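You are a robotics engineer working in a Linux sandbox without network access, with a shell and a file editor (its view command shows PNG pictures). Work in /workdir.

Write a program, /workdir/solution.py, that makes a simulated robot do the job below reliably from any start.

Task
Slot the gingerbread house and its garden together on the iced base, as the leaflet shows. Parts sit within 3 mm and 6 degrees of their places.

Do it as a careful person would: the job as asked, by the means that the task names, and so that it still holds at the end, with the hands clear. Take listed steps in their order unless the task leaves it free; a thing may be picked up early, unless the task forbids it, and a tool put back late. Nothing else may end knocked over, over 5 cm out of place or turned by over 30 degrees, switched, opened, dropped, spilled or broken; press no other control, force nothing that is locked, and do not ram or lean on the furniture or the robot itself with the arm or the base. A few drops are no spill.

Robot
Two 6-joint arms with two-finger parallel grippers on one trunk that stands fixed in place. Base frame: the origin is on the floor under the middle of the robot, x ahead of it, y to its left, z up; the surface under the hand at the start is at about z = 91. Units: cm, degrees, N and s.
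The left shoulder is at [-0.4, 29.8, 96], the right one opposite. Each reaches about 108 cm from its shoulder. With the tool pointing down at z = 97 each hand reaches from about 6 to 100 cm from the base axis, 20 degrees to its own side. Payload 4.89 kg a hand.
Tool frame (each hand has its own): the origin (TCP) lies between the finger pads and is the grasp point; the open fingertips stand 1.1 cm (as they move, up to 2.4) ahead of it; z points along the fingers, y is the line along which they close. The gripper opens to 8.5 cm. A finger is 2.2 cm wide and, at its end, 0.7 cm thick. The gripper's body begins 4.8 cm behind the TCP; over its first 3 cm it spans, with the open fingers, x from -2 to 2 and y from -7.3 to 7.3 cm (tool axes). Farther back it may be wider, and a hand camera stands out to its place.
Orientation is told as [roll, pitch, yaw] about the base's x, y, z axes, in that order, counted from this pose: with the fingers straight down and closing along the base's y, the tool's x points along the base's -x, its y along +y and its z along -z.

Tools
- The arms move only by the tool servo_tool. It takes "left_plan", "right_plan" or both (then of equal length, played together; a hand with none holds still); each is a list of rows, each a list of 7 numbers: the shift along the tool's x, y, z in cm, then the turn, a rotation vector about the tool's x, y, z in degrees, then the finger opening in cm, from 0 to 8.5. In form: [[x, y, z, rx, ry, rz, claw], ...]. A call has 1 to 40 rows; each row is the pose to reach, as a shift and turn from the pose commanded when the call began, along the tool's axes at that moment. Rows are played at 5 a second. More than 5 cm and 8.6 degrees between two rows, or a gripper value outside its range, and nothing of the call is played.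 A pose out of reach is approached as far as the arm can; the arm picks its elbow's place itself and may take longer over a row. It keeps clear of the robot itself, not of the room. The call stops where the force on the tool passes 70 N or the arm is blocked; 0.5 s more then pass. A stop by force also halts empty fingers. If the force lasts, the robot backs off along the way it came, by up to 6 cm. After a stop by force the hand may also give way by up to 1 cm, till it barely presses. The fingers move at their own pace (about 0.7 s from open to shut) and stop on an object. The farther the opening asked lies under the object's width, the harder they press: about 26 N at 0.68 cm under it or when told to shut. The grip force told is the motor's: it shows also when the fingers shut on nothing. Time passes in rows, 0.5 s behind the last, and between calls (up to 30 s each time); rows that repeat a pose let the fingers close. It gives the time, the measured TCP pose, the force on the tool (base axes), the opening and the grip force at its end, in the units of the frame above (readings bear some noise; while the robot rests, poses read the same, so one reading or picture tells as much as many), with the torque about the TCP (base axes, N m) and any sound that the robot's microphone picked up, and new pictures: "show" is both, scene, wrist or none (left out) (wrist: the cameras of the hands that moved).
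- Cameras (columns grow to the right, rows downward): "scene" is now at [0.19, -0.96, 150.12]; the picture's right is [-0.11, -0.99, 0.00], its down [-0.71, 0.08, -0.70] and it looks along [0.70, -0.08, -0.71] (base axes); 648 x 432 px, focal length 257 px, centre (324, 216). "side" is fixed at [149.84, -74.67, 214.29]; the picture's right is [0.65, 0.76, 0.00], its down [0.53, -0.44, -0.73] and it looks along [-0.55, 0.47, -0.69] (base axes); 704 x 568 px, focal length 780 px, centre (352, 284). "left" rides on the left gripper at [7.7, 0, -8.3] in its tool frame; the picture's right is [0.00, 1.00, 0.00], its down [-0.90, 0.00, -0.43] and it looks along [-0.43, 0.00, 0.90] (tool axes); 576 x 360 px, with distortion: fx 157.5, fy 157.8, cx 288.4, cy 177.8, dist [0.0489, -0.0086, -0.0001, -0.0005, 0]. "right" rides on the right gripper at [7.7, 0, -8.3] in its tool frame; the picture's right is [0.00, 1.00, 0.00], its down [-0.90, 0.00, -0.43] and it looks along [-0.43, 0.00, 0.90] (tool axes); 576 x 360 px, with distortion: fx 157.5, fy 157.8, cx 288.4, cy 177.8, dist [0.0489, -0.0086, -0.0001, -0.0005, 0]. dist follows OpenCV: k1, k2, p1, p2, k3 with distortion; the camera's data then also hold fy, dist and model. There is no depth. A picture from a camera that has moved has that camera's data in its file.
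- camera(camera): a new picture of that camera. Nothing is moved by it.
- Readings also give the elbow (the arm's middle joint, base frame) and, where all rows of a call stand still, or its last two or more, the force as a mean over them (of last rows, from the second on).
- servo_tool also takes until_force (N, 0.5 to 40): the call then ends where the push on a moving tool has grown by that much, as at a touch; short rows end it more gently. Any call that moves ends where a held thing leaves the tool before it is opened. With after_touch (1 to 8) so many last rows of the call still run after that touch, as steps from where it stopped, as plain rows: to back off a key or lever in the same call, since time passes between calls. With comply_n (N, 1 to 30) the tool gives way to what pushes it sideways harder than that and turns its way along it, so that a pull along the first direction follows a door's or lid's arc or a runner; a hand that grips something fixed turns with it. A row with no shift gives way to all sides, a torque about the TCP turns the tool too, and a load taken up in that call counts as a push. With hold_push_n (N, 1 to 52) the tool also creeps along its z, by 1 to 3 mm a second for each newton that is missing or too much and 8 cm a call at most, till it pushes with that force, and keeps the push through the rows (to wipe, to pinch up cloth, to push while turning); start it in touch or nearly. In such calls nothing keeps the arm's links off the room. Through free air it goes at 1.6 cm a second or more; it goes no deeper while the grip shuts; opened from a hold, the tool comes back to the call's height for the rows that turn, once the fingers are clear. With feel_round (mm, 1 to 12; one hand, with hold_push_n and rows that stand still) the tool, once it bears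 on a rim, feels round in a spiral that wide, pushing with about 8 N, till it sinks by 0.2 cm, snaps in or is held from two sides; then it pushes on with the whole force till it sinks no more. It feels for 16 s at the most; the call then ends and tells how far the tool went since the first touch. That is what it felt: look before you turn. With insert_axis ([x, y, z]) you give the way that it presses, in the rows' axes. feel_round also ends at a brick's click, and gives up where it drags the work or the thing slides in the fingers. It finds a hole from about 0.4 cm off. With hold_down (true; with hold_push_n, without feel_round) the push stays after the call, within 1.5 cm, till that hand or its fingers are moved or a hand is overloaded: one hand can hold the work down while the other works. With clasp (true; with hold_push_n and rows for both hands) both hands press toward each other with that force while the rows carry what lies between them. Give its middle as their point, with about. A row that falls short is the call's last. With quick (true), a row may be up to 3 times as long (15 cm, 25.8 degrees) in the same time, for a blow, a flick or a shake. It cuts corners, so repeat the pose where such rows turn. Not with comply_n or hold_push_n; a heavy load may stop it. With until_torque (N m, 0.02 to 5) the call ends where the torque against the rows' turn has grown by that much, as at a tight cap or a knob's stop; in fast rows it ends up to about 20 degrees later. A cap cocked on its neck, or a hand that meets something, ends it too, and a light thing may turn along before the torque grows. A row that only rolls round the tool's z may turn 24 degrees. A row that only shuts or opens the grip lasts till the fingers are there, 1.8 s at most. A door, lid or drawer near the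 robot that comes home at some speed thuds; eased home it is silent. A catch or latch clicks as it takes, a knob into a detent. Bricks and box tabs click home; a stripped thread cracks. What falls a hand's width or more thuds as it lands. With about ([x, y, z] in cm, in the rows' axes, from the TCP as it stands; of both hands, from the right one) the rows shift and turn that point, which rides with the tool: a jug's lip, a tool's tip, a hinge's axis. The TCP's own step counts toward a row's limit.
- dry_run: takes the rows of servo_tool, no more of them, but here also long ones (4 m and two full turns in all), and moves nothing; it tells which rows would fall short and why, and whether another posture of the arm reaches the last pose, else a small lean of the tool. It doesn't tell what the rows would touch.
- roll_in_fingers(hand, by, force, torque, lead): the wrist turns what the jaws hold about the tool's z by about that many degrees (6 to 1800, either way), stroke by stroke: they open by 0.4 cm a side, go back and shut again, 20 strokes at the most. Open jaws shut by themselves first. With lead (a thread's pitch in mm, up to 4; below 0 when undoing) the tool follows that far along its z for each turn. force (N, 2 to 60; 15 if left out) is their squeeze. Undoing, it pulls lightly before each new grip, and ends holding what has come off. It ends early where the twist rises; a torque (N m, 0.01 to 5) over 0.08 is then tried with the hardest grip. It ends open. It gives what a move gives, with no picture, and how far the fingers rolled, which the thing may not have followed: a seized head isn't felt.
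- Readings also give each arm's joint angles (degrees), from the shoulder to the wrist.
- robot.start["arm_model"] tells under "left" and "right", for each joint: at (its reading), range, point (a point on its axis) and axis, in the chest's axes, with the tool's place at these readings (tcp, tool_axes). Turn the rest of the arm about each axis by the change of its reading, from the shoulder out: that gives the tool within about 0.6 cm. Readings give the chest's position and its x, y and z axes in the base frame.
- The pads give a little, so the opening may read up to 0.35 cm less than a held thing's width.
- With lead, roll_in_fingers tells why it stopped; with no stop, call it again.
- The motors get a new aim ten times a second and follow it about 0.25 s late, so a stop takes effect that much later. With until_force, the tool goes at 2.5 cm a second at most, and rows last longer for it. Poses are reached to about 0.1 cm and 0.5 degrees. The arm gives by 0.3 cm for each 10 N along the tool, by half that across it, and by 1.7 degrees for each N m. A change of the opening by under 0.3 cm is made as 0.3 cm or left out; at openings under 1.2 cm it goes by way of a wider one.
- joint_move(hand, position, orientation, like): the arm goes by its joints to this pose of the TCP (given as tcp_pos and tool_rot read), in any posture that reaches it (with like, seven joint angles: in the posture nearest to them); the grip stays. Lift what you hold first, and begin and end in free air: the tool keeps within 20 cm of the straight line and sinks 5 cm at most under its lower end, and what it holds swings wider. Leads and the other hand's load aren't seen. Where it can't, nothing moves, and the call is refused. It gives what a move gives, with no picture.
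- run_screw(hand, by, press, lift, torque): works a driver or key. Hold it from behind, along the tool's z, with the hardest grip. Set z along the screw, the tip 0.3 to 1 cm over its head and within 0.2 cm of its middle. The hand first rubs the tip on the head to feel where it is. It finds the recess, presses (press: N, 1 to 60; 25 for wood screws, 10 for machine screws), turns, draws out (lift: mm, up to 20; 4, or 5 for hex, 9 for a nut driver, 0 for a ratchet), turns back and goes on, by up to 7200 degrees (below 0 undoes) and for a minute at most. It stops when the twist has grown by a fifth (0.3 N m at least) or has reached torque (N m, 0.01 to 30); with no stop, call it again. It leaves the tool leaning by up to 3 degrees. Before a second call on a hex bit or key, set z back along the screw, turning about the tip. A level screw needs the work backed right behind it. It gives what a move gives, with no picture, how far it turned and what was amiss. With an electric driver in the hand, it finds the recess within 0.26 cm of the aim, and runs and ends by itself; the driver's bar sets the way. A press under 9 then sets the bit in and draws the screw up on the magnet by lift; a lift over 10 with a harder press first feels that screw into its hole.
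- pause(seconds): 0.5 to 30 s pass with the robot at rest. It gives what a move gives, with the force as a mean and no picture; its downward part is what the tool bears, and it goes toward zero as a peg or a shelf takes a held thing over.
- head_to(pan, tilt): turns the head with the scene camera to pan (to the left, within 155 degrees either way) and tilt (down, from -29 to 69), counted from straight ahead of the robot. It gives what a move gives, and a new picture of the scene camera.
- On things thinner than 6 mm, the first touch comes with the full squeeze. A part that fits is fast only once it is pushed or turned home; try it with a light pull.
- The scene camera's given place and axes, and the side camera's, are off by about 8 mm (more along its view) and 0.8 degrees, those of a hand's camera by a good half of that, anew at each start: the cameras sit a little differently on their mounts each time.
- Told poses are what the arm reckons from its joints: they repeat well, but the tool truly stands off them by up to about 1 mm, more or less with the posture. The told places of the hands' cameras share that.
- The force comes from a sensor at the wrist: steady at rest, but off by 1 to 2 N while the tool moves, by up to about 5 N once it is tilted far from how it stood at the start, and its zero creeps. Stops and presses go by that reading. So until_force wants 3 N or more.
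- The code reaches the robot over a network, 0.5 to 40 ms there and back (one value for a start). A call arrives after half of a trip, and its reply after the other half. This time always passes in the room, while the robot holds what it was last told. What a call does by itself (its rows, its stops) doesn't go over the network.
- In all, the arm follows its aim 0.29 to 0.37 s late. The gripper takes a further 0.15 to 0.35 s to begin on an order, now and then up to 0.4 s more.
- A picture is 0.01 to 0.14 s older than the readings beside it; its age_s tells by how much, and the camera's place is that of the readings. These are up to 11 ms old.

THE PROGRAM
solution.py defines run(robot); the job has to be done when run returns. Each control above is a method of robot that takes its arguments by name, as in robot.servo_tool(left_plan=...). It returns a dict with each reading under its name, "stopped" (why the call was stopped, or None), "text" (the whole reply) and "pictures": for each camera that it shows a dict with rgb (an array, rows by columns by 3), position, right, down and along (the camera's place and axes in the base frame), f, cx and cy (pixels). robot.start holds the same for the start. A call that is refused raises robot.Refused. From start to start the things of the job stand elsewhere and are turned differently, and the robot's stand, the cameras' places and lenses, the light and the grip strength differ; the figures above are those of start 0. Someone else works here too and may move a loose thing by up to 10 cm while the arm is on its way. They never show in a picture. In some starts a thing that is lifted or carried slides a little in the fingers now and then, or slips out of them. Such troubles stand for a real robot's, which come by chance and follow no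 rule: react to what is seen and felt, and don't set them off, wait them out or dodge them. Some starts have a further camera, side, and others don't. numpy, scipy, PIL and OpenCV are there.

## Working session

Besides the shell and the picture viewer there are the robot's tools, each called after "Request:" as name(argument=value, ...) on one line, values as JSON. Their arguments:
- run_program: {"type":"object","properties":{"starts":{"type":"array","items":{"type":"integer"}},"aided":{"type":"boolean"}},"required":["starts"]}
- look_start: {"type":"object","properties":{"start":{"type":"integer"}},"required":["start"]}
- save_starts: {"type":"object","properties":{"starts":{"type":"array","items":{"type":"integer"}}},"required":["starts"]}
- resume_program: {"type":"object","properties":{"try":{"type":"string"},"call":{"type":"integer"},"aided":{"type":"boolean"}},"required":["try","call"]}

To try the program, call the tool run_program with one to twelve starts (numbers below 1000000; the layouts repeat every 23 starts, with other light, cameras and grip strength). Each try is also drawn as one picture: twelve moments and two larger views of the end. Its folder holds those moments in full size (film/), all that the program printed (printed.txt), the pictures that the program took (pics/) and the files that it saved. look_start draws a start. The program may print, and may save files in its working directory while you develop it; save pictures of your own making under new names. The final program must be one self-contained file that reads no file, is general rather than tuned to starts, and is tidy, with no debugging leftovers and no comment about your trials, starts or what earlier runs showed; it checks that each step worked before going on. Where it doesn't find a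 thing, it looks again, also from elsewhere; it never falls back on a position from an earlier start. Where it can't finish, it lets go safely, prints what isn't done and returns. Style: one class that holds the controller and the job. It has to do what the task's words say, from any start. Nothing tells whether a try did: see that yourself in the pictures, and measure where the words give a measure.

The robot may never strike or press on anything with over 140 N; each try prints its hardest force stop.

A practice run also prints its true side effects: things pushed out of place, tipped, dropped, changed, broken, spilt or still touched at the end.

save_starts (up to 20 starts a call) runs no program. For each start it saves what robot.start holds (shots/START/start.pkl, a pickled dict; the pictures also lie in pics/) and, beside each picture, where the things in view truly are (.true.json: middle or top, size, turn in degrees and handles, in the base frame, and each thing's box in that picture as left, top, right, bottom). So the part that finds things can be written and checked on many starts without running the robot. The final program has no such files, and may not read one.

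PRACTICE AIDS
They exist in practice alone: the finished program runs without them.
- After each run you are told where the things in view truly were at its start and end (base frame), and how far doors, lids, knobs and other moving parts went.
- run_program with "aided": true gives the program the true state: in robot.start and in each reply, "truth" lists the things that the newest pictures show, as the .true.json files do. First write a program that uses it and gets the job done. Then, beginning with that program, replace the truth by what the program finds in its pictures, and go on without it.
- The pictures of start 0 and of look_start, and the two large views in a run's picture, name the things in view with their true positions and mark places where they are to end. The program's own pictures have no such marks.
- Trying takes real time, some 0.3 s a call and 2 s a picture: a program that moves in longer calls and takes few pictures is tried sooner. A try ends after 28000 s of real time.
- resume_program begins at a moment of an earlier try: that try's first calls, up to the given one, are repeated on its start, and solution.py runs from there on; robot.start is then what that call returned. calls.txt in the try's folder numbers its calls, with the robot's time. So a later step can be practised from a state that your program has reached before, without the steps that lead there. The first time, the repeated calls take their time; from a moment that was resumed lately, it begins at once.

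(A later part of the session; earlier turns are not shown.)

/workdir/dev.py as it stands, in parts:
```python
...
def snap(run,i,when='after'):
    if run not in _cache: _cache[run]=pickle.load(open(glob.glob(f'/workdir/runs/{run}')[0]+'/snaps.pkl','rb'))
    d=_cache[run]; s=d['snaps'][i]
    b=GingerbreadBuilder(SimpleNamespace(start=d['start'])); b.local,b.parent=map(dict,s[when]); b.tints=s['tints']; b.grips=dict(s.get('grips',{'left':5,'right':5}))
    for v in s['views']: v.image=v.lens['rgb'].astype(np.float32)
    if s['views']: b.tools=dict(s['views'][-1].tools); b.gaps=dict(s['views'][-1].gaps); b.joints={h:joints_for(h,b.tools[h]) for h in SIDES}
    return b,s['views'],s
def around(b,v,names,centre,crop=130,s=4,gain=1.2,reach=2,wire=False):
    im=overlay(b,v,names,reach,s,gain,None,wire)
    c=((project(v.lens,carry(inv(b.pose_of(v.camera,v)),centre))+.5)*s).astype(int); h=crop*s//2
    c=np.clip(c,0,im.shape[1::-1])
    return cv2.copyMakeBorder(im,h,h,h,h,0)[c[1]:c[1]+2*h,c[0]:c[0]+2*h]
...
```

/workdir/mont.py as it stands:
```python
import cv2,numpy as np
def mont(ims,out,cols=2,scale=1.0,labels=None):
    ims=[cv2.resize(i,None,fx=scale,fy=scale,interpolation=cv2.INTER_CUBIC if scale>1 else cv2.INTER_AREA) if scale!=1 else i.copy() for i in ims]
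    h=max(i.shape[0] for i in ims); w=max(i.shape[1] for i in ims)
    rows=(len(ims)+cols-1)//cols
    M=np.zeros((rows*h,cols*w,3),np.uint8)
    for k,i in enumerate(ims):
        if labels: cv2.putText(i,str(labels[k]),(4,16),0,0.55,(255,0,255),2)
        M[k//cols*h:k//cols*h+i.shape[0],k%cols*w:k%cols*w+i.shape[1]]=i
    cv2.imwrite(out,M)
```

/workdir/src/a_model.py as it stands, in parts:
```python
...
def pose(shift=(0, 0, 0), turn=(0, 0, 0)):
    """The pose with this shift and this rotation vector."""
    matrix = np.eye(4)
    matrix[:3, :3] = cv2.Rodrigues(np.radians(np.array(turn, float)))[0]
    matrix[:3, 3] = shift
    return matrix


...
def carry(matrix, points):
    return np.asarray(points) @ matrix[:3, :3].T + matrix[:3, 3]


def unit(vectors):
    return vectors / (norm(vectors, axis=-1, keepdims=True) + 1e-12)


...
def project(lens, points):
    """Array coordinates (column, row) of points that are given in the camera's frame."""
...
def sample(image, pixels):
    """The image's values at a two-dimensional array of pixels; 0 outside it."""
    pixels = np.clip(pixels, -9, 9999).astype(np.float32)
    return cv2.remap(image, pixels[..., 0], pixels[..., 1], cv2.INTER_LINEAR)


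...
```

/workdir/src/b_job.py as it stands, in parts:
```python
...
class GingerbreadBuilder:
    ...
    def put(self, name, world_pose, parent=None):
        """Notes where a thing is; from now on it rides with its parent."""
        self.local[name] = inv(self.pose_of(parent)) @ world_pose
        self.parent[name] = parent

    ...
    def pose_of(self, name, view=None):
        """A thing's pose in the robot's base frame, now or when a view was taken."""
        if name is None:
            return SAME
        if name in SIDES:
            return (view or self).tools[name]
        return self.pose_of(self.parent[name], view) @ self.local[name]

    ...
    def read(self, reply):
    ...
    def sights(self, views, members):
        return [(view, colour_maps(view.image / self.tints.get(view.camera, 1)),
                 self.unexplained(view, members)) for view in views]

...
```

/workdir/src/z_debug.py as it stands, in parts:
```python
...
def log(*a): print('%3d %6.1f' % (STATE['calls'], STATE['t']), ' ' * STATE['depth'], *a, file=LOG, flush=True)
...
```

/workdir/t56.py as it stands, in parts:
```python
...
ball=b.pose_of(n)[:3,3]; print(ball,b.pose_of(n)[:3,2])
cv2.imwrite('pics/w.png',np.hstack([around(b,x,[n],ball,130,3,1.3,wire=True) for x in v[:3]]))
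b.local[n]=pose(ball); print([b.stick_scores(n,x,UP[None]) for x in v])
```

Request:
run_program(starts=[23,24,28,30,31,33,35,37,38,40,41,42])

```text
start 23: the program ran to its end; ended at 2447 s after 755 calls; force stops 0; side effects: none; picture: runs/040_start23/film.png
truly, at the start (base frame, cm): iced base middle [52.3, 0.2, 93.4], turned 46.0 degrees; window gable middle [75.7, 28.3, 99.1], turned -86.0 degrees; door gable middle [71.3, 28.0, 99.1], turned -86.0 degrees; gingerbread wall middle [66.8, 27.7, 95.5], turned -86.0 degrees; gingerbread roof middle [46.6, 26.1, 93.5], turned -97.0 degrees; gingerbread wall middle [62.3, 27.5, 95.5], turned -86.0 degrees; gingerbread roof middle [52.2, -37.9, 93.5], turned -70.0 degrees; candy stick middle [62.4, -27.7, 93.6], turned 4.0 degrees; lower tree half middle [75.4, -21.8, 96.9], turned -86.0 degrees; lower tree half middle [76.1, -31.8, 96.9], turned -86.0 degrees; pointed tree half middle [79.6, -21.5, 97.4], turned -86.0 degrees; pointed tree half middle [80.3, -31.5, 97.4], turned -86.0 degrees; gingerbread fence middle [71.2, -22.1, 94.8], turned -86.0 degrees; gingerbread fence middle [71.9, -32.1, 94.8], turned -86.0 degrees; red lollipop middle [81.2, 6.4, 94.2], turned 178.0 degrees; yellow lollipop middle [48.7, -25.4, 92.5], turned 42.0 degrees
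truly, at the end (base frame, cm): iced base middle [52.3, 0.2, 93.4], turned 46.0 degrees; window gable middle [42.9, 2.8, 100.0], turned 46.0 degrees; door gable middle [49.5, -3.4, 100.0], turned 46.0 degrees; gingerbread wall middle [49.7, 3.3, 97.6], turned 136.0 degrees; gingerbread roof middle [43.1, -3.5, 104.0], turned 46.0 degrees; gingerbread wall middle [42.8, -3.9, 97.6], turned 136.0 degrees; gingerbread roof middle [49.2, 3.0, 104.0], turned 46.0 degrees; candy stick middle [46.2, -0.3, 107.3], turned -134.0 degrees; lower tree half middle [54.8, 10.8, 97.8], turned 46.0 degrees; lower tree half middle [61.9, 4.1, 97.8], turned 46.0 degrees; pointed tree half middle [54.8, 10.9, 99.5], turned 136.0 degrees; pointed tree half middle [61.9, 4.1, 99.5], turned 136.0 degrees; gingerbread fence middle [71.2, -22.1, 94.8], turned -86.0 degrees; gingerbread fence middle [71.9, -32.1, 94.8], turned -86.0 degrees; red lollipop middle [81.2, 6.4, 94.2], turned 178.0 degrees; yellow lollipop middle [48.7, -25.4, 92.5], turned 42.0 degrees
Not done: red lollipop, yellow lollipop, fence 1, fence 2
cpu 205

start 24: the program ran to its end; ended at 2686 s after 757 calls; force stops 0; side effects: none; picture: runs/040_start24/film.png
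truly, at the start (base frame, cm): iced base middle [65.8, 7.9, 93.4], turned -88.0 degrees; window gable middle [84.9, 34.4, 99.1], turned -87.0 degrees; door gable middle [80.4, 34.1, 99.1], turned -87.0 degrees; gingerbread wall middle [75.9, 33.8, 95.5], turned -87.0 degrees; gingerbread roof middle [56.7, 30.2, 93.5], turned -76.0 degrees; gingerbread wall middle [71.4, 33.6, 95.5], turned -87.0 degrees; gingerbread roof middle [57.1, -22.8, 93.4], turned 60.0 degrees; candy stick middle [71.1, -21.5, 93.6], turned 3.0 degrees; lower tree half middle [84.2, -15.8, 96.9], turned -87.0 degrees; lower tree half middle [84.8, -25.7, 96.9], turned -87.0 degrees; pointed tree half middle [88.4, -15.5, 97.4], turned -87.0 degrees; pointed tree half middle [89.0, -25.5, 97.4], turned -87.0 degrees; gingerbread fence middle [80.0, -16.0, 94.8], turned -87.0 degrees; gingerbread fence middle [80.6, -26.0, 94.8], turned -87.0 degrees; red lollipop middle [88.3, -7.8, 93.0], turned 52.0 degrees; yellow lollipop middle [81.2, -7.7, 93.0], turned 8.0 degrees
truly, at the end (base frame, cm): iced base middle [65.8, 7.9, 93.4], turned -88.0 degrees; window gable middle [74.1, 12.7, 100.0], turned -88.0 degrees; door gable middle [65.1, 12.4, 100.0], turned -88.0 degrees; gingerbread wall middle [69.7, 7.5, 97.6], turned 2.0 degrees; gingerbread roof middle [69.5, 17.0, 104.0], turned 92.0 degrees; gingerbread wall middle [69.4, 17.5, 97.6], turned 2.0 degrees; gingerbread roof middle [69.7, 8.1, 104.0], turned 92.0 degrees; candy stick middle [69.7, 12.6, 107.3], turned 92.0 degrees; lower tree half middle [71.5, -1.4, 97.8], turned -88.0 degrees; lower tree half middle [61.5, -1.8, 97.8], turned -88.0 degrees; pointed tree half middle [71.5, -1.4, 99.5], turned -178.0 degrees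; pointed tree half middle [61.5, -1.7, 99.5], turned 2.0 degrees; gingerbread fence middle [56.2, 17.7, 95.7], turned -88.0 degrees; gingerbread fence middle [56.6, 6.5, 95.7], turned -88.0 degrees; red lollipop middle [60.0, 16.2, 96.6], turned 46.0 degrees; yellow lollipop middle [60.3, 8.2, 96.6], turned 116.0 degrees
The house and its garden are complete.
cpu 281

start 28: the program ran to its end; ended at 2720 s after 764 calls; force stops 0; side effects: none; picture: runs/040_start28/film.png
truly, at the start (base frame, cm): iced base middle [52.1, 9.6, 93.4], turned -82.0 degrees; window gable middle [67.1, 37.3, 99.1], turned -79.0 degrees; door gable middle [62.7, 36.5, 99.1], turned -79.0 degrees; gingerbread wall middle [58.2, 35.6, 95.5], turned -79.0 degrees; gingerbread roof middle [40.0, 33.8, 93.5], turned 64.0 degrees; gingerbread wall middle [53.8, 34.8, 95.5], turned -79.0 degrees; gingerbread roof middle [45.6, -18.9, 93.4], turned -25.0 degrees; candy stick middle [60.8, -19.9, 93.6], turned 11.0 degrees; lower tree half middle [73.0, -12.5, 96.9], turned -79.0 degrees; lower tree half middle [74.8, -22.3, 96.9], turned -79.0 degrees; pointed tree half middle [77.1, -11.7, 97.4], turned -79.0 degrees; pointed tree half middle [79.0, -21.5, 97.4], turned -79.0 degrees; gingerbread fence middle [68.9, -13.3, 94.8], turned -79.0 degrees; gingerbread fence middle [70.7, -23.1, 94.8], turned -79.0 degrees; red lollipop middle [59.6, -11.2, 93.0], turned 51.0 degrees; yellow lollipop middle [54.0, -33.6, 92.6], turned -25.0 degrees
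truly, at the end (base frame, cm): iced base middle [52.1, 9.6, 93.4], turned -82.0 degrees; window gable middle [59.9, 15.2, 100.0], turned -82.0 degrees; door gable middle [51.0, 14.0, 100.0], turned -82.0 degrees; gingerbread wall middle [56.1, 9.6, 97.6], turned 8.0 degrees; gingerbread roof middle [56.0, 10.2, 104.0], turned 98.0 degrees; gingerbread wall middle [54.8, 19.5, 97.6], turned 8.0 degrees; gingerbread roof middle [54.9, 19.0, 104.0], turned 98.0 degrees; candy stick middle [55.6, 14.6, 107.3], turned 98.0 degrees; lower tree half middle [58.9, 0.9, 97.8], turned -82.0 degrees; lower tree half middle [48.9, -0.5, 97.8], turned -82.0 degrees; pointed tree half middle [58.9, 1.0, 99.5], turned 8.0 degrees; pointed tree half middle [49.0, -0.4, 99.5], turned 8.0 degrees; gingerbread fence middle [41.6, 18.3, 95.7], turned -82.0 degrees; gingerbread fence middle [43.2, 7.2, 95.7], turned -82.0 degrees; red lollipop middle [45.5, 17.2, 96.6], turned 101.0 degrees; yellow lollipop middle [46.6, 9.4, 96.6], turned 111.0 degrees
The house and its garden are complete.
cpu 315

start 30: the program ran to its end; ended at 3470 s after 1030 calls; force stops 0; side effects: none; picture: runs/040_start30/film.png
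truly, at the start (base frame, cm): iced base middle [48.8, 2.7, 93.4], turned 39.0 degrees; window gable middle [80.8, 29.4, 99.1], turned -92.0 degrees; door gable middle [76.3, 29.6, 99.1], turned -92.0 degrees; gingerbread wall middle [71.8, 29.7, 95.5], turned -92.0 degrees; gingerbread roof middle [57.1, 33.1, 93.5], turned -131.0 degrees; gingerbread wall middle [67.3, 29.9, 95.5], turned -92.0 degrees; gingerbread roof middle [51.5, -30.5, 93.5], turned 105.0 degrees; candy stick middle [61.8, -24.9, 93.6], turned -2.0 degrees; lower tree half middle [75.4, -20.4, 96.9], turned -92.0 degrees; lower tree half middle [75.0, -30.4, 96.9], turned -92.0 degrees; pointed tree half middle [79.6, -20.6, 97.4], turned -92.0 degrees; pointed tree half middle [79.2, -30.6, 97.4], turned -92.0 degrees; gingerbread fence middle [71.2, -20.3, 94.8], turned -92.0 degrees; gingerbread fence middle [70.8, -30.3, 94.8], turned -92.0 degrees; red lollipop middle [83.1, -15.0, 94.2], turned -167.0 degrees; yellow lollipop middle [79.5, 2.9, 93.0], turned 147.0 degrees
truly, at the end (base frame, cm): iced base middle [48.6, 2.7, 93.4], turned 38.0 degrees; window gable middle [39.4, 6.6, 99.4], turned 39.0 degrees; door gable middle [45.0, -0.4, 99.8], turned 38.0 degrees; gingerbread wall middle [46.2, 6.2, 97.4], turned 128.0 degrees; gingerbread roof middle [45.5, 5.8, 103.8], turned -144.0 degrees; gingerbread wall middle [38.4, -0.1, 96.9], turned 129.0 degrees; gingerbread roof middle [38.4, 0.3, 103.3], turned 41.0 degrees; candy stick middle [41.8, 3.0, 106.9], turned -141.0 degrees; lower tree half middle [52.3, 12.9, 97.9], turned 38.0 degrees; lower tree half middle [58.6, 5.1, 98.3], turned 39.0 degrees; pointed tree half middle [52.2, 12.9, 99.7], turned 128.0 degrees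; pointed tree half middle [58.4, 5.1, 100.1], turned 129.0 degrees; gingerbread fence middle [46.2, -10.7, 95.6], turned 38.0 degrees; gingerbread fence middle [55.0, -3.8, 96.1], turned 39.0 degrees; red lollipop middle [44.9, -6.8, 96.4], turned -84.0 degrees; yellow lollipop middle [51.2, -1.8, 96.7], turned -82.0 degrees
The house and its garden are complete.
cpu 499

start 31: the program ran to its end; ended at 3173 s after 888 calls; force stops 0; side effects: none; picture: runs/040_start31/film.png
truly, at the start (base frame, cm): iced base middle [64.7, 15.5, 93.4], turned 87.0 degrees; window gable middle [73.2, 43.6, 99.1], turned -85.0 degrees; door gable middle [68.7, 43.2, 99.1], turned -85.0 degrees; gingerbread wall middle [64.2, 42.8, 95.5], turned -85.0 degrees; gingerbread roof middle [52.9, 40.3, 93.5], turned 7.0 degrees; gingerbread wall middle [59.7, 42.5, 95.5], turned -85.0 degrees; gingerbread roof middle [42.1, -3.6, 93.0], turned -154.0 degrees; candy stick middle [60.8, -12.6, 93.6], turned 5.0 degrees; lower tree half middle [73.8, -6.6, 96.9], turned -85.0 degrees; lower tree half middle [74.6, -16.5, 96.9], turned -85.0 degrees; pointed tree half middle [77.9, -6.2, 97.4], turned -85.0 degrees; pointed tree half middle [78.7, -16.2, 97.4], turned -85.0 degrees; gingerbread fence middle [69.6, -6.9, 94.8], turned -85.0 degrees; gingerbread fence middle [70.4, -16.9, 94.8], turned -85.0 degrees; red lollipop middle [78.5, -24.5, 94.2], turned 119.0 degrees; yellow lollipop middle [48.1, 9.6, 93.0], turned 32.0 degrees
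truly, at the end (base frame, cm): iced base middle [64.7, 15.5, 93.4], turned 87.0 degrees; window gable middle [56.0, 11.4, 100.0], turned 87.0 degrees; door gable middle [65.0, 11.0, 100.0], turned 87.0 degrees; gingerbread wall middle [60.8, 16.2, 97.6], turned 177.0 degrees; gingerbread roof middle [60.8, 15.6, 104.0], turned 87.0 degrees; gingerbread wall middle [60.2, 6.3, 97.6], turned 177.0 degrees; gingerbread roof middle [60.2, 6.8, 104.0], turned -93.0 degrees; candy stick middle [60.5, 11.2, 107.3], turned -93.0 degrees; lower tree half middle [59.7, 25.3, 97.8], turned 87.0 degrees; lower tree half middle [69.8, 24.8, 97.8], turned 87.0 degrees; pointed tree half middle [59.6, 25.2, 99.5], turned 177.0 degrees; pointed tree half middle [69.8, 24.8, 99.5], turned -3.0 degrees; gingerbread fence middle [73.3, 4.9, 95.7], turned 87.0 degrees; gingerbread fence middle [73.9, 16.1, 95.7], turned -93.0 degrees; red lollipop middle [69.7, 6.8, 96.6], turned -39.0 degrees; yellow lollipop middle [70.2, 14.7, 96.6], turned -156.0 degrees
The house and its garden are complete.
cpu 360

start 33: the program ran to its end; ended at 2638 s after 755 calls; force stops 0; side effects: none; picture: runs/040_start33/film.png
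truly, at the start (base frame, cm): iced base middle [60.6, 6.8, 93.4], turned -158.0 degrees; window gable middle [76.2, 32.9, 99.1], turned -92.0 degrees; door gable middle [71.7, 33.1, 99.1], turned -92.0 degrees; gingerbread wall middle [67.2, 33.2, 95.5], turned -92.0 degrees; gingerbread roof middle [48.3, 42.5, 93.5], turned -46.0 degrees; gingerbread wall middle [62.7, 33.3, 95.5], turned -92.0 degrees; gingerbread roof middle [82.3, -24.2, 93.0], turned 1.0 degrees; candy stick middle [57.8, -21.6, 93.6], turned -2.0 degrees; lower tree half middle [71.3, -16.9, 96.9], turned -92.0 degrees; lower tree half middle [71.0, -26.9, 96.9], turned -92.0 degrees; pointed tree half middle [75.5, -17.1, 97.4], turned -92.0 degrees; pointed tree half middle [75.2, -27.1, 97.4], turned -92.0 degrees; gingerbread fence middle [67.1, -16.8, 94.8], turned -92.0 degrees; gingerbread fence middle [66.8, -26.8, 94.8], turned -92.0 degrees; red lollipop middle [54.1, -29.5, 93.0], turned -69.0 degrees; yellow lollipop middle [54.0, -34.8, 92.5], turned 175.0 degrees
truly, at the end (base frame, cm): iced base middle [60.5, 6.8, 93.4], turned -158.0 degrees; window gable middle [67.9, 0.6, 100.0], turned -158.0 degrees; door gable middle [64.5, 8.9, 100.0], turned 22.0 degrees; gingerbread wall middle [61.6, 2.8, 97.6], turned -68.0 degrees; gingerbread roof middle [70.4, 6.3, 104.0], turned -158.0 degrees; gingerbread wall middle [70.8, 6.6, 97.6], turned -68.0 degrees; gingerbread roof middle [62.1, 3.1, 104.0], turned 22.0 degrees; candy stick middle [66.2, 4.8, 107.3], turned 22.0 degrees; lower tree half middle [53.7, -1.8, 97.8], turned -158.0 degrees; lower tree half middle [50.0, 7.4, 97.8], turned -158.0 degrees; pointed tree half middle [53.8, -1.8, 99.5], turned -68.0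 degrees; pointed tree half middle [50.1, 7.4, 99.5], turned -68.0 degrees; gingerbread fence middle [66.4, 19.1, 95.7], turned -158.0 degrees; gingerbread fence middle [56.1, 14.9, 95.7], turned -158.0 degrees; red lollipop middle [66.4, 15.1, 96.6], turned 57.0 degrees; yellow lollipop middle [58.9, 12.0, 96.6], turned 54.0 degrees
The house and its garden are complete.
cpu 308

start 35: the program ran to its end; ended at 2848 s after 861 calls; force stops 0; side effects: none; picture: runs/040_start35/film.png
truly, at the start (base frame, cm): iced base middle [59.2, 13.2, 93.4], turned -82.0 degrees; window gable middle [69.5, 42.5, 99.1], turned -82.0 degrees; door gable middle [65.1, 41.8, 99.1], turned -82.0 degrees; gingerbread wall middle [60.6, 41.2, 95.5], turned -82.0 degrees; gingerbread roof middle [40.8, 35.6, 93.5], turned 87.0 degrees; gingerbread wall middle [56.2, 40.5, 95.5], turned -82.0 degrees; gingerbread roof middle [48.3, -11.4, 93.5], turned 112.0 degrees; candy stick middle [60.9, -14.4, 93.6], turned 8.0 degrees; lower tree half middle [73.4, -7.5, 96.9], turned -82.0 degrees; lower tree half middle [74.9, -17.4, 96.9], turned -82.0 degrees; pointed tree half middle [77.6, -6.9, 97.4], turned -82.0 degrees; pointed tree half middle [79.1, -16.7, 97.4], turned -82.0 degrees; gingerbread fence middle [69.3, -8.1, 94.8], turned -82.0 degrees; gingerbread fence middle [70.7, -18.0, 94.8], turned -82.0 degrees; red lollipop middle [64.0, -22.6, 93.0], turned 5.0 degrees; yellow lollipop middle [76.1, 3.7, 93.0], turned -94.0 degrees
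truly, at the end (base frame, cm): iced base middle [59.2, 13.2, 93.4], turned -82.0 degrees; window gable middle [66.9, 18.9, 100.0], turned -82.0 degrees; door gable middle [58.0, 17.6, 100.0], turned -81.0 degrees; gingerbread wall middle [63.2, 13.3, 97.6], turned 8.0 degrees; gingerbread roof middle [61.8, 22.7, 104.0], turned 99.0 degrees; gingerbread wall middle [61.7, 23.2, 97.6], turned 9.0 degrees; gingerbread roof middle [63.2, 13.9, 104.0], turned -81.0 degrees; candy stick middle [62.5, 18.3, 107.3], turned 99.0 degrees; lower tree half middle [66.0, 4.6, 97.8], turned -81.0 degrees; lower tree half middle [56.2, 3.2, 97.8], turned -82.0 degrees; pointed tree half middle [65.9, 4.7, 99.5], turned 9.0 degrees; pointed tree half middle [56.2, 3.1, 99.5], turned 8.0 degrees; gingerbread fence middle [48.7, 21.8, 95.7], turned -82.0 degrees; gingerbread fence middle [50.2, 10.8, 95.7], turned -82.0 degrees; red lollipop middle [52.6, 20.8, 96.6], turned 116.0 degrees; yellow lollipop middle [53.8, 12.8, 96.6], turned 131.0 degrees
The house and its garden are complete.
cpu 318

start 37: the program ran to its end; ended at 3002 s after 910 calls; force stops 0; side effects: none; picture: runs/040_start37/film.png
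truly, at the start (base frame, cm): iced base middle [43.4, -0.6, 93.4], turned 119.0 degrees; window gable middle [73.3, 26.2, 99.1], turned -91.0 degrees; door gable middle [68.8, 26.3, 99.1], turned -91.0 degrees; gingerbread wall middle [64.3, 26.4, 95.5], turned -91.0 degrees; gingerbread roof middle [39.2, 29.3, 93.1], turned -109.0 degrees; gingerbread wall middle [59.8, 26.5, 95.5], turned -91.0 degrees; gingerbread roof middle [40.7, -30.2, 93.4], turned 105.0 degrees; candy stick middle [55.1, -28.4, 93.6], turned -1.0 degrees; lower tree half middle [68.6, -23.7, 96.9], turned -91.0 degrees; lower tree half middle [68.4, -33.7, 96.9], turned -91.0 degrees; pointed tree half middle [72.8, -23.8, 97.4], turned -91.0 degrees; pointed tree half middle [72.5, -33.8, 97.4], turned -92.0 degrees; gingerbread fence middle [64.4, -23.6, 94.8], turned -91.0 degrees; gingerbread fence middle [64.2, -33.6, 94.8], turned -91.0 degrees; red lollipop middle [75.3, -36.4, 93.8], turned 88.0 degrees; yellow lollipop middle [72.2, -4.9, 93.0], turned 129.0 degrees
truly, at the end (base frame, cm): iced base middle [43.4, -0.6, 93.4], turned 119.0 degrees; window gable middle [38.2, -8.7, 100.0], turned 119.0 degrees; door gable middle [46.1, -4.4, 100.0], turned 119.0 degrees; gingerbread wall middle [39.7, -2.1, 97.6], turned -151.0 degrees; gingerbread roof middle [40.2, -2.5, 104.0], turned -61.0 degrees; gingerbread wall middle [44.6, -10.8, 97.6], turned -151.0 degrees; gingerbread roof middle [44.3, -10.4, 104.0], turned 119.0 degrees; candy stick middle [42.2, -6.5, 107.3], turned -61.0 degrees; lower tree half middle [34.0, 5.0, 97.8], turned 119.0 degrees; lower tree half middle [42.8, 9.9, 97.8], turned 119.0 degrees; pointed tree half middle [34.0, 5.0, 99.5], turned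 -151.0 degrees; pointed tree half middle [42.8, 9.8, 99.5], turned -151.0 degrees; gingerbread fence middle [56.4, -5.0, 95.7], turned 119.0 degrees; gingerbread fence middle [50.9, 4.8, 95.7], turned 119.0 degrees; red lollipop middle [52.4, -5.5, 96.6], turned 74.0 degrees; yellow lollipop middle [48.5, 1.5, 96.6], turned -88.0 degrees
truly, parts that move: island top drawer slides from 0 (shut) to 418 (open) mm: 0 at the start, 0 to 0 on the way, 0 at the end
The house and its garden are complete.
cpu 299

start 38: the program ran to its end; ended at 2836 s after 821 calls; force stops 0; side effects: none; picture: runs/040_start38/film.png
truly, at the start (base frame, cm): iced base middle [47.4, 11.4, 93.3], turned 85.0 degrees; window gable middle [79.7, 29.8, 99.1], turned -94.0 degrees; door gable middle [75.2, 30.1, 99.1], turned -94.0 degrees; gingerbread wall middle [70.8, 30.4, 95.5], turned -94.0 degrees; gingerbread roof middle [48.9, 33.3, 93.4], turned -93.0 degrees; gingerbread wall middle [66.3, 30.7, 95.5], turned -94.0 degrees; gingerbread roof middle [48.4, -31.4, 93.5], turned -98.0 degrees; candy stick middle [59.4, -24.0, 93.6], turned -4.0 degrees; lower tree half middle [73.1, -19.8, 96.9], turned -94.0 degrees; lower tree half middle [72.5, -29.8, 96.9], turned -94.0 degrees; pointed tree half middle [77.3, -20.1, 97.4], turned -94.0 degrees; pointed tree half middle [76.7, -30.1, 97.4], turned -94.0 degrees; gingerbread fence middle [68.9, -19.6, 94.8], turned -94.0 degrees; gingerbread fence middle [68.3, -29.6, 94.8], turned -94.0 degrees; red lollipop middle [79.7, -34.7, 94.2], turned -160.0 degrees; yellow lollipop middle [63.7, -13.0, 93.0], turned 125.0 degrees
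truly, at the end (base frame, cm): iced base middle [47.3, 11.4, 93.3], turned 85.0 degrees; window gable middle [37.8, 7.6, 99.1], turned 85.0 degrees; door gable middle [46.7, 6.9, 100.0], turned 85.0 degrees; gingerbread wall middle [42.9, 12.3, 97.1], turned 175.0 degrees; gingerbread roof middle [42.3, 11.7, 103.5], turned -100.0 degrees; gingerbread wall middle [42.0, 2.3, 97.1], turned 175.0 degrees; gingerbread roof middle [41.6, 2.9, 103.5], turned -89.0 degrees; candy stick middle [41.4, 7.3, 106.8], turned -95.0 degrees; lower tree half middle [42.0, 21.3, 97.1], turned 85.0 degrees; lower tree half middle [51.9, 20.5, 98.1], turned 86.0 degrees; pointed tree half middle [41.9, 21.3, 98.9], turned 175.0 degrees; pointed tree half middle [51.8, 20.5, 99.8], turned 176.0 degrees; gingerbread fence middle [55.3, 0.6, 96.5], turned 85.0 degrees; gingerbread fence middle [56.3, 11.8, 96.6], turned 85.0 degrees; red lollipop middle [51.5, 2.6, 97.0], turned 36.0 degrees; yellow lollipop middle [52.2, 10.6, 97.0], turned -65.0 degrees
The house and its garden are complete.
cpu 286

start 40: the program ran to its end; ended at 3069 s after 858 calls; force stops 0; side effects: none; picture: runs/040_start40/film.png
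truly, at the start (base frame, cm): iced base middle [54.7, 11.1, 93.3], turned -90.0 degrees; window gable middle [88.2, 33.0, 99.1], turned -94.0 degrees; door gable middle [83.7, 33.3, 99.1], turned -94.0 degrees; gingerbread wall middle [79.2, 33.6, 95.5], turned -94.0 degrees; gingerbread roof middle [64.5, 40.7, 93.5], turned 163.0 degrees; gingerbread wall middle [74.7, 33.9, 95.5], turned -94.0 degrees; gingerbread roof middle [56.8, -18.1, 93.5], turned -139.0 degrees; candy stick middle [67.4, -20.7, 93.6], turned -4.0 degrees; lower tree half middle [81.1, -16.7, 96.9], turned -94.0 degrees; lower tree half middle [80.4, -26.6, 96.9], turned -94.0 degrees; pointed tree half middle [85.3, -17.0, 97.4], turned -94.0 degrees; pointed tree half middle [84.6, -26.9, 97.4], turned -94.0 degrees; gingerbread fence middle [77.0, -16.4, 94.8], turned -94.0 degrees; gingerbread fence middle [76.2, -26.3, 94.8], turned -94.0 degrees; red lollipop middle [72.3, -10.1, 94.3], turned 174.0 degrees; yellow lollipop middle [74.7, -34.4, 94.2], turned 142.0 degrees
truly, at the end (base frame, cm): iced base middle [54.6, 11.0, 93.3], turned -90.0 degrees; window gable middle [62.4, 15.5, 100.6], turned -90.0 degrees; door gable middle [53.5, 15.5, 99.8], turned -90.0 degrees; gingerbread wall middle [58.1, 10.5, 97.8], turned 0.0 degrees; gingerbread roof middle [57.6, 11.1, 104.2], turned -86.0 degrees; gingerbread wall middle [58.2, 20.5, 97.7], turned 0.0 degrees; gingerbread roof middle [57.6, 20.0, 104.1], turned 85.0 degrees; candy stick middle [55.9, 15.5, 107.3], turned 90.0 degrees; lower tree half middle [59.5, 1.5, 98.1], turned -90.0 degrees; lower tree half middle [49.6, 1.6, 97.3], turned -90.0 degrees; pointed tree half middle [59.4, 1.5, 99.9], turned 0.0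 degrees; pointed tree half middle [49.5, 1.6, 99.0], turned 0.0 degrees; gingerbread fence middle [45.3, 21.1, 94.8], turned -90.0 degrees; gingerbread fence middle [45.3, 10.0, 94.8], turned -90.0 degrees; red lollipop middle [48.7, 19.5, 95.9], turned -41.0 degrees; yellow lollipop middle [48.6, 11.5, 96.0], turned -146.0 degrees
The house and its garden are complete.
cpu 376

start 41: the program ran to its end; ended at 2521 s after 723 calls; force stops 0; side effects: none; picture: runs/040_start41/film.png
truly, at the start (base frame, cm): iced base middle [56.8, 12.1, 93.4], turned 11.0 degrees; window gable middle [82.0, 37.3, 99.1], turned -93.0 degrees; door gable middle [77.5, 37.6, 99.1], turned -93.0 degrees; gingerbread wall middle [73.0, 37.9, 95.5], turned -93.0 degrees; gingerbread roof middle [50.2, 39.2, 93.3], turned -156.0 degrees; gingerbread wall middle [68.5, 38.1, 95.5], turned -93.0 degrees; gingerbread roof middle [45.1, -14.8, 93.1], turned 154.0 degrees; candy stick middle [61.9, -16.6, 93.6], turned -3.0 degrees; lower tree half middle [75.6, -12.4, 96.9], turned -93.0 degrees; lower tree half middle [75.0, -22.4, 96.9], turned -93.0 degrees; pointed tree half middle [79.8, -12.6, 97.4], turned -93.0 degrees; pointed tree half middle [79.2, -22.6, 97.4], turned -93.0 degrees; gingerbread fence middle [71.4, -12.1, 94.8], turned -93.0 degrees; gingerbread fence middle [70.8, -22.1, 94.8], turned -93.0 degrees; red lollipop middle [80.4, 12.0, 93.0], turned -99.0 degrees; yellow lollipop middle [84.2, 4.4, 92.5], turned -85.0 degrees
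truly, at the end (base frame, cm): iced base middle [56.8, 12.1, 93.4], turned 11.0 degrees; window gable middle [50.7, 19.6, 100.0], turned 11.0 degrees; door gable middle [52.4, 10.8, 100.0], turned 11.0 degrees; gingerbread wall middle [56.5, 16.2, 97.6], turned 101.0 degrees; gingerbread roof middle [55.9, 16.0, 104.0], turned 11.0 degrees; gingerbread wall middle [46.6, 14.3, 97.6], turned 101.0 degrees; gingerbread roof middle [47.2, 14.3, 104.0], turned -169.0 degrees; candy stick middle [51.5, 15.2, 107.3], turned -169.0 degrees; lower tree half middle [65.0, 19.3, 97.8], turned 11.0 degrees; lower tree half middle [66.9, 9.5, 97.8], turned 11.0 degrees; pointed tree half middle [64.9, 19.3, 99.5], turned -79.0 degrees; pointed tree half middle [66.9, 9.5, 99.5], turned 101.0 degrees; gingerbread fence middle [48.5, 1.2, 95.7], turned 11.0 degrees; gingerbread fence middle [59.5, 3.3, 95.7], turned 11.0 degrees; red lollipop middle [49.5, 5.1, 96.6], turned 175.0 degrees; yellow lollipop middle [57.4, 6.6, 96.6], turned -177.0 degrees
The house and its garden are complete.
cpu 256

start 42: the program ran to its end; ended at 2757 s after 812 calls; force stops 0; side effects: none; picture: runs/040_start42/film.png
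truly, at the start (base frame, cm): iced base middle [42.4, -3.3, 93.4], turned 25.0 degrees; window gable middle [69.4, 25.6, 99.1], turned -81.0 degrees; door gable middle [65.0, 24.9, 99.1], turned -81.0 degrees; gingerbread wall middle [60.5, 24.2, 95.5], turned -81.0 degrees; gingerbread roof middle [44.5, 30.0, 93.5], turned -27.0 degrees; gingerbread wall middle [56.1, 23.6, 95.5], turned -81.0 degrees; gingerbread roof middle [45.6, -35.5, 93.3], turned -125.0 degrees; candy stick middle [60.9, -31.3, 93.6], turned 9.0 degrees; lower tree half middle [73.4, -24.4, 96.9], turned -81.0 degrees; lower tree half middle [74.9, -34.3, 96.9], turned -81.0 degrees; pointed tree half middle [77.6, -23.7, 97.4], turned -81.0 degrees; pointed tree half middle [79.1, -33.6, 97.4], turned -81.0 degrees; gingerbread fence middle [69.3, -25.0, 94.8], turned -81.0 degrees; gingerbread fence middle [70.8, -34.9, 94.8], turned -81.0 degrees; red lollipop middle [66.8, -16.6, 93.0], turned -117.0 degrees; yellow lollipop middle [59.4, -43.9, 92.6], turned 15.0 degrees
truly, at the end (base frame, cm): iced base middle [42.4, -3.3, 93.4], turned 25.0 degrees; window gable middle [34.2, 2.4, 99.5], turned 25.0 degrees; door gable middle [38.0, -5.7, 99.7], turned 25.0 degrees; gingerbread wall middle [40.8, 0.4, 97.5], turned 115.0 degrees; gingerbread roof middle [31.8, -3.6, 103.3], turned 26.0 degrees; gingerbread roof middle [39.9, 0.2, 103.8], turned 24.0 degrees; candy stick middle [35.6, -1.7, 106.9], turned 23.0 degrees; lower tree half middle [48.3, 5.5, 98.2], turned 25.0 degrees; lower tree half middle [52.5, -3.5, 98.4], turned 25.0 degrees; pointed tree half middle [48.3, 5.4, 100.0], turned 115.0 degrees; pointed tree half middle [52.4, -3.4, 100.2], turned 115.0 degrees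; gingerbread fence middle [36.9, -15.9, 95.2], turned 25.0 degrees; gingerbread fence middle [47.1, -11.3, 95.9], turned 25.0 degrees; red lollipop middle [36.7, -11.9, 96.1], turned -93.0 degrees; yellow lollipop middle [43.9, -8.6, 96.6], turned -148.0 degrees
The house and its garden are complete.
cpu 285
```

```bash
cd /workdir; ./tri 040
```

```text
== 040_start23 tilt 0.1 754 2441.3 Not done: red lollipop, yellow lollipop, fence 1, fence 2
402 place roof 2 False lean 30; 407 set_down roof 2; 754 assemble red ==== False (11s); 
== 040_start24 tilt 0.1 756 2650.2 The house and its garden are complete.
534 reach_for red NO GRASP; 540 drag red right; 553 place red False lean 15; 560 set_down red; 
== 040_start28 tilt 0.1 763 2684.7 The house and its garden are complete.
544 reach_for red NO GRASP; 550 drag red right; 611 place yellow False lean 0; 616 set_down yellow; 
== 040_start30 tilt 3.6 1029 3435.1 The house and its garden are complete.
645 lower yellow height 1.19; 655 lower yellow height 1.20; 667 lower yellow height 1.16; 673 lower yellow height 1.16; 685 lower yellow height 1.12; 754 lower fence 1 height 1.05; 834 ease_home roof 1; 860 ease_home candy stick; 891 ease_home roof 1; 924 ease_home roof 2; 945 ease_home candy stick; 
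== 040_start31 tilt 0.1 887 3138.8 The house and its garden are complete.
566 place red False lean 0; 571 set_down red; 604 place red False lean 0; 611 set_down red; 672 place yellow False lean 30; 679 set_down yellow; 811 place fence 2 False lean 11; 817 set_down fence 2; 832 place fence 2 False lean 49; 837 set_down fence 2 off rack [-0.01 -0.01 0.06 0.08 -0.17 0.1 ]; 
== 040_start33 tilt 0.0 754 2604.2 The house and its garden are complete.
555 place red False lean 0; 561 set_down red; 
== 040_start35 tilt 0.2 859 2809.4 The house and its garden are complete.
583 lower red height 1.13; 596 lower red height 1.11; 609 lower red height 1.13; 622 lower red height 1.15; 635 lower red height 1.08; 691 ease_home red; 710 place yellow False lean 0; 716 set_down yellow; 
== 040_start37 tilt 0.1 909 2966.2 The house and its garden are complete.
299 STOP (right hand): the held thing left the tool; 299 place roof 1 False lean 8; 299 lower roof 1 height 5.56; 301 set_down roof 1; 621 STOP (right hand): the held thing left the tool; 623 place red False lean 0; 623 lower red height 6.05; 625 set_down red; 675 lower red height 1.17; 687 lower red height 1.09; 699 lower red height 1.04; 728 ease_home red; 745 ease_home red; 811 ease_home yellow; 
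== 040_start38 tilt 5.6 820 2801.6 The house and its garden are complete.
308 ease_home roof 1; 585 place red False lean 0; 590 set_down red; 657 STOP (left hand): the held thing left the tool; 658 place yellow False lean 0; 658 lower yellow height 5.70; 660 set_down yellow; 680 take yellow right False gap 3.67 grip 0.0 lean 45; 
== 040_start40 tilt 4.9 857 3033.2 The house and its garden are complete.
406 lower LT 1 height 0.53; 635 place yellow False lean 0; 640 set_down yellow; 796 ease_home roof 1; 818 ease_home roof 2; 840 ease_home candy stick; 
== 040_start41 tilt 0.1 722 2485.8 The house and its garden are complete.

== 040_start42 tilt 3.9 811 2722.6 The house and its garden are complete.
293 SHORT , approached as far as the arm can: row 2 (row 2: the arm wo; 357 STOP (right hand): the held thing left the tool; 357 place candy stick False lean 2; 357 lower candy stick height 15.99; 359 set_down candy stick; 654 place yellow False lean 0; 660 set_down yellow; 719 ease_home yellow; 
```

```bash
cd /workdir && ./lgs 040_start40 | grep "candy\|roof.*off place" | cut -c1-120; echo; ./lgs 040_start23 | grep -i "red loll" | cut -c1-130
```

```text
294 let_go roof 1 base off place [0.11 0.13 -0.05 -0.45 0.06 0.23] 
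301 rec#65 roof 1 True off place [0.12 0.22 0.11 0.66 -0.27 -0.56] [0.7, 0.6, 0.98] 
330 let_go roof 2 base off place [0.08 -0.16 0.08 0.22 -0.12 -0.1 ] 
338 rec#73 roof 2 True off place [-0.05 -0.03 0.04 0.05 -0.32 -0.01] [0.85, 0.72, 0.94] 
345 rec#74 candy stick True off rack [-0. 0.03 0.04 0. 0.08 -0.09] [0.78, 0.8, 0.74] 
352 take candy stick right True gap 1.15 grip 10.8 lean 0 F [0.52 -0.12 0.78] 
366 lower candy stick height 0.03 F [0.6 0.6 0.5] grip 10.5 
370 let_go candy stick base off place [0.2 0.02 0.04 -0.54 -0.01 0.04] 
370 place candy stick True lean 4 (7s)
378 rec#80 candy stick True off place [0.04 -0.11 0.03 -0.06 -0.31 -0.09] [0.78, 0.73, 0.73] 
378 assemble candy stick ==== True (13s)
781 rec#164 roof 1 True off place [-0.03 -0.34 -0.01 -0.53 -0.09 0.66] [0.25, 0.68, 0.69, 0.77, 0.79] 
781 rec#166 roof 2 True off place [-0.07 0.67 0.03 0.05 0.08 -0.37] [0.86, 0.76, 0.73, 0.57, 0.82] 
781 rec#168 candy stick True off place [0.34 -0.03 -0.02 -0.45 0.7 0.17] [0.77, 0.68, 0.69, 0.66, 0.67] 
787 rec#186 roof 1 True off place [-0.03 -0.33 -0.01 -0.44 0.02 -0.11] [0.71, 0.67, 0.9] 
796 let_go roof 1 base off place [-0.08 0.09 -0.12 -0.33 0.26 -0.03] 
796 ease_home roof 1 off place [-0.08 0.09 -0.12 -0.33 0.26 -0.03] 
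802 rec#188 roof 1 True off place [-0.06 0.03 -0.05 -0.3 -0.62 -0.29] [0.62, 0.52, 0.91] 
809 rec#190 roof 2 True off place [-0.09 0.51 0.04 0.11 -0.18 -0.44] [0.67, 0.62, 0.88] 
818 let_go roof 2 base off place [-0.07 -0.07 -0.01 0.09 -0.06 -0.27] 
818 ease_home roof 2 off place [-0.07 -0.07 -0.01 0.09 -0.06 -0.27] 
825 rec#192 roof 2 True off place [-0.08 -0.01 0.04 -0.07 -0.29 -0.47] [0.64, 0.56, 0.94] 
831 rec#194 candy stick True off place [0.28 -0.15 -0.01 -0.7 0.75 -0.45] [0.69, 0.71, 0.59] 
837 take candy stick left True gap 1.15 grip 10.3 lean 4 F [-2.16 -1.35 1.4 ] 
840 let_go candy stick base off place [0.07 -0.08 0.04 -0.73 0.91 -0.28] 
840 ease_home candy stick off place [0.07 -0.08 0.04 -0.73 0.91 -0.28] 
846 rec#196 candy stick True off place [0.06 -0.06 -0.03 -0.87 0.55 -0.29] [0.69, 0.68, 0.61] 
846 assemble candy stick ==== True (5s)
857 rec#206 roof 1 True off place [-0.06 -0.11 -0.03 -0.14 0.01 -0.1 ] [0.79, 0.95, 0.9, 0.68, 0.13] 
857 rec#208 roof 2 True off place [-0.09 0.02 0.02 -0.04 -0.12 -0.23] [0.82, 0.71, 0.73, 0.52, 0.8] 
857 rec#210 candy stick True off place [0.06 -0.03 -0.08 -0.72 0.89 -0.08] [0.75, 0.68, 0.71, 0.66, 0.65] 

80 rec#19 red lollipop False mid [60.01 -30.19 90.5 ] yaw 0.0 tilt 0.0 [0.0, 0.0, 0.0] 
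86 rec#21 red lollipop False mid [60.01 -30.19 93.71] yaw 0.0 tilt 0.0 [0.0, 0.0, 0.0] 
111 rec#24 red lollipop False mid [54.81 -27.79 95.5 ] yaw 0.0 tilt 0.0 [0.0, 0.0, 0.0] 
117 rec#26 red lollipop False mid [54.81 -27.79 93.71] yaw 0.0 tilt 0.0 [0.0, 0.0, 0.0] 
142 rec#29 red lollipop False mid [54.81 -27.79 95.5 ] yaw 0.0 tilt 0.0 [0.0, 0.0, 0.0] 
148 rec#31 red lollipop False mid [54.81 -27.79 93.71] yaw 0.0 tilt 0.0 [0.0, 0.0, 0.0] 
173 rec#34 red lollipop False mid [54.81 -27.79 95.5 ] yaw 0.0 tilt 0.0 [0.0, 0.0, 0.0] 
660 rec#126 red lollipop False mid [54.81 -27.79 93.71] yaw 0.0 tilt 0.0 [0.0, 0.0, 0.0] 
666 rec#128 red lollipop False mid [54.81 -27.79 93.71] yaw 0.0 tilt 0.0 [0.0, 0.0, 0.0] 
691 rec#131 red lollipop False mid [48.41 -3.39 90.5 ] yaw 0.0 tilt 0.0 [0.0, 0.0, 0.0] 
697 rec#133 red lollipop False mid [48.41 -3.39 108.39] yaw 0.0 tilt 0.0 [0.04, 0.08, 0.27] 
722 rec#136 red lollipop False mid [52.41 -4.99 93. ] yaw 0.0 tilt 0.0 [0.03, 0.0, 0.04] 
728 rec#138 red lollipop False mid [52.41 -4.99 96.14] yaw 0.0 tilt 0.0 [0.0, 0.0, 0.16] 
754 rec#141 red lollipop False mid [54.81 -6.99 95.5 ] yaw 0.0 tilt 0.0 [0.0, 0.0, 0.0] 
754 assemble red lollipop ==== False (11s)
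```

```bash
cd /workdir && grep "scan#.*red loll" runs/040_start23/log.txt | cut -c1-100 | head -8; cat > t59.py <<'E'
from dev import *
import re
L=open('runs/040_start23/log.txt').read()
ids=[int(x) for x in re.findall(r'scan#(\d+) red lollipop',L)]
ball=np.array([81.2,6.4,96.2]); ims=[]
for i in ids[:5]:
    b,v,s=snap('040_start23',i,'before'); print(i,len(v))
    if len(v) in (1,3): continue
    b.put('red lollipop',pose(ball))
    for x,maps,mask in b.sights(v,['red lollipop']):
        seen=carry(inv(b.pose_of(x.camera,x)),ball[None]); px=project(x.lens,seen)
        print(x.camera,b.pose_of(x.camera,x)[:3,3],px,unit(seen)[0,2],sample(mask,px[None]),sample(maps['red'],px[None]),sample(x.image,px[None]))
        if unit(seen)[0,2]>.42 and len(ims)<6: ims.append(around(b,x,['red lollipop'],ball,70,3,1.2,wire=True))
    break
cv2.imwrite('pics/w.png',np.hstack(ims))
E
python3 t59.py
```

```text
 74  231.2  scan#17 red lollipop 0.03 mid [ 60.01 -30.19  90.5 ] yaw 0.0 tilt 0.0 
 80  247.6   scan#18 red lollipop 0.00 mid [ 61.61 -26.99  93.  ] yaw 0.0 tilt 0.0 
 86  262.4   scan#20 red lollipop 0.00 mid [ 62.01 -30.19  90.  ] yaw 0.0 tilt 0.0 
105  316.3  scan#22 red lollipop 0.01 mid [ 54.81 -27.79  95.5 ] yaw 0.0 tilt 0.0 
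111  331.4   scan#23 red lollipop 0.00 mid [ 62.41 -30.59  90.5 ] yaw 0.0 tilt 0.0 
117  347.1   scan#25 red lollipop 0.00 mid [ 62.41 -24.59  90.  ] yaw 0.0 tilt 0.0 
136  400.5  scan#27 red lollipop 0.01 mid [ 54.81 -27.79  95.5 ] yaw 0.0 tilt 0.0 
142  416.9   scan#28 red lollipop 0.00 mid [ 62.01 -31.79  93.  ] yaw 0.0 tilt 0.0 
17 1
18 3
20 3
22 9
scene camera [  0.54   0.01 150.64] [[305.08 176.13]] 0.9884170164316799 [[0.]] [[0.]] [[[122.57 119.9  110.7 ]]]
left camera [ 39.5   37.93 123.64] [[192.26 249.63]] 0.8029908101973547 [[0.]] [[0.]] [[[22.56 22.56 21.44]]]
left camera [ 72.47  38.09 123.86] [[108.35 143.85]] 0.6707348437462199 [[0.]] [[1.]] [[[129.74  35.66  33.45]]]
left camera [ 39.53   7.92 123.68] [[391.22 205.93]] 0.8315897643045431 [[0.]] [[1.]] [[[109.29  31.17  28.83]]]
left camera [ 72.47   8.05 123.63] [[312.06 111.96]] 0.9161096866231744 [[0.]] [[1.]] [[[138.06  38.03  36.06]]]
right camera [ 39.59  -9.93 123.77] [[255.64 245.93]] 0.9030609442788352 [[0.]] [[1.]] [[[115.73  30.63  28.86]]]
right camera [ 72.46  -9.95 123.82] [[278.97 190.77]] 0.994793439968478 [[0.]] [[1.]] [[[134.02  35.97  34.17]]]
right camera [ 39.35 -37.9  123.56] [[322.79 283.59]] 0.8213812383783167 [[0.]] [[1.]] [[[132.55  39.06  35.09]]]
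right camera [ 72.43 -38.06 123.83] [[423.42 242.95]] 0.7343972369581943 [[0.]] [[1.]] [[[126.83  35.11  32.81]]]
```

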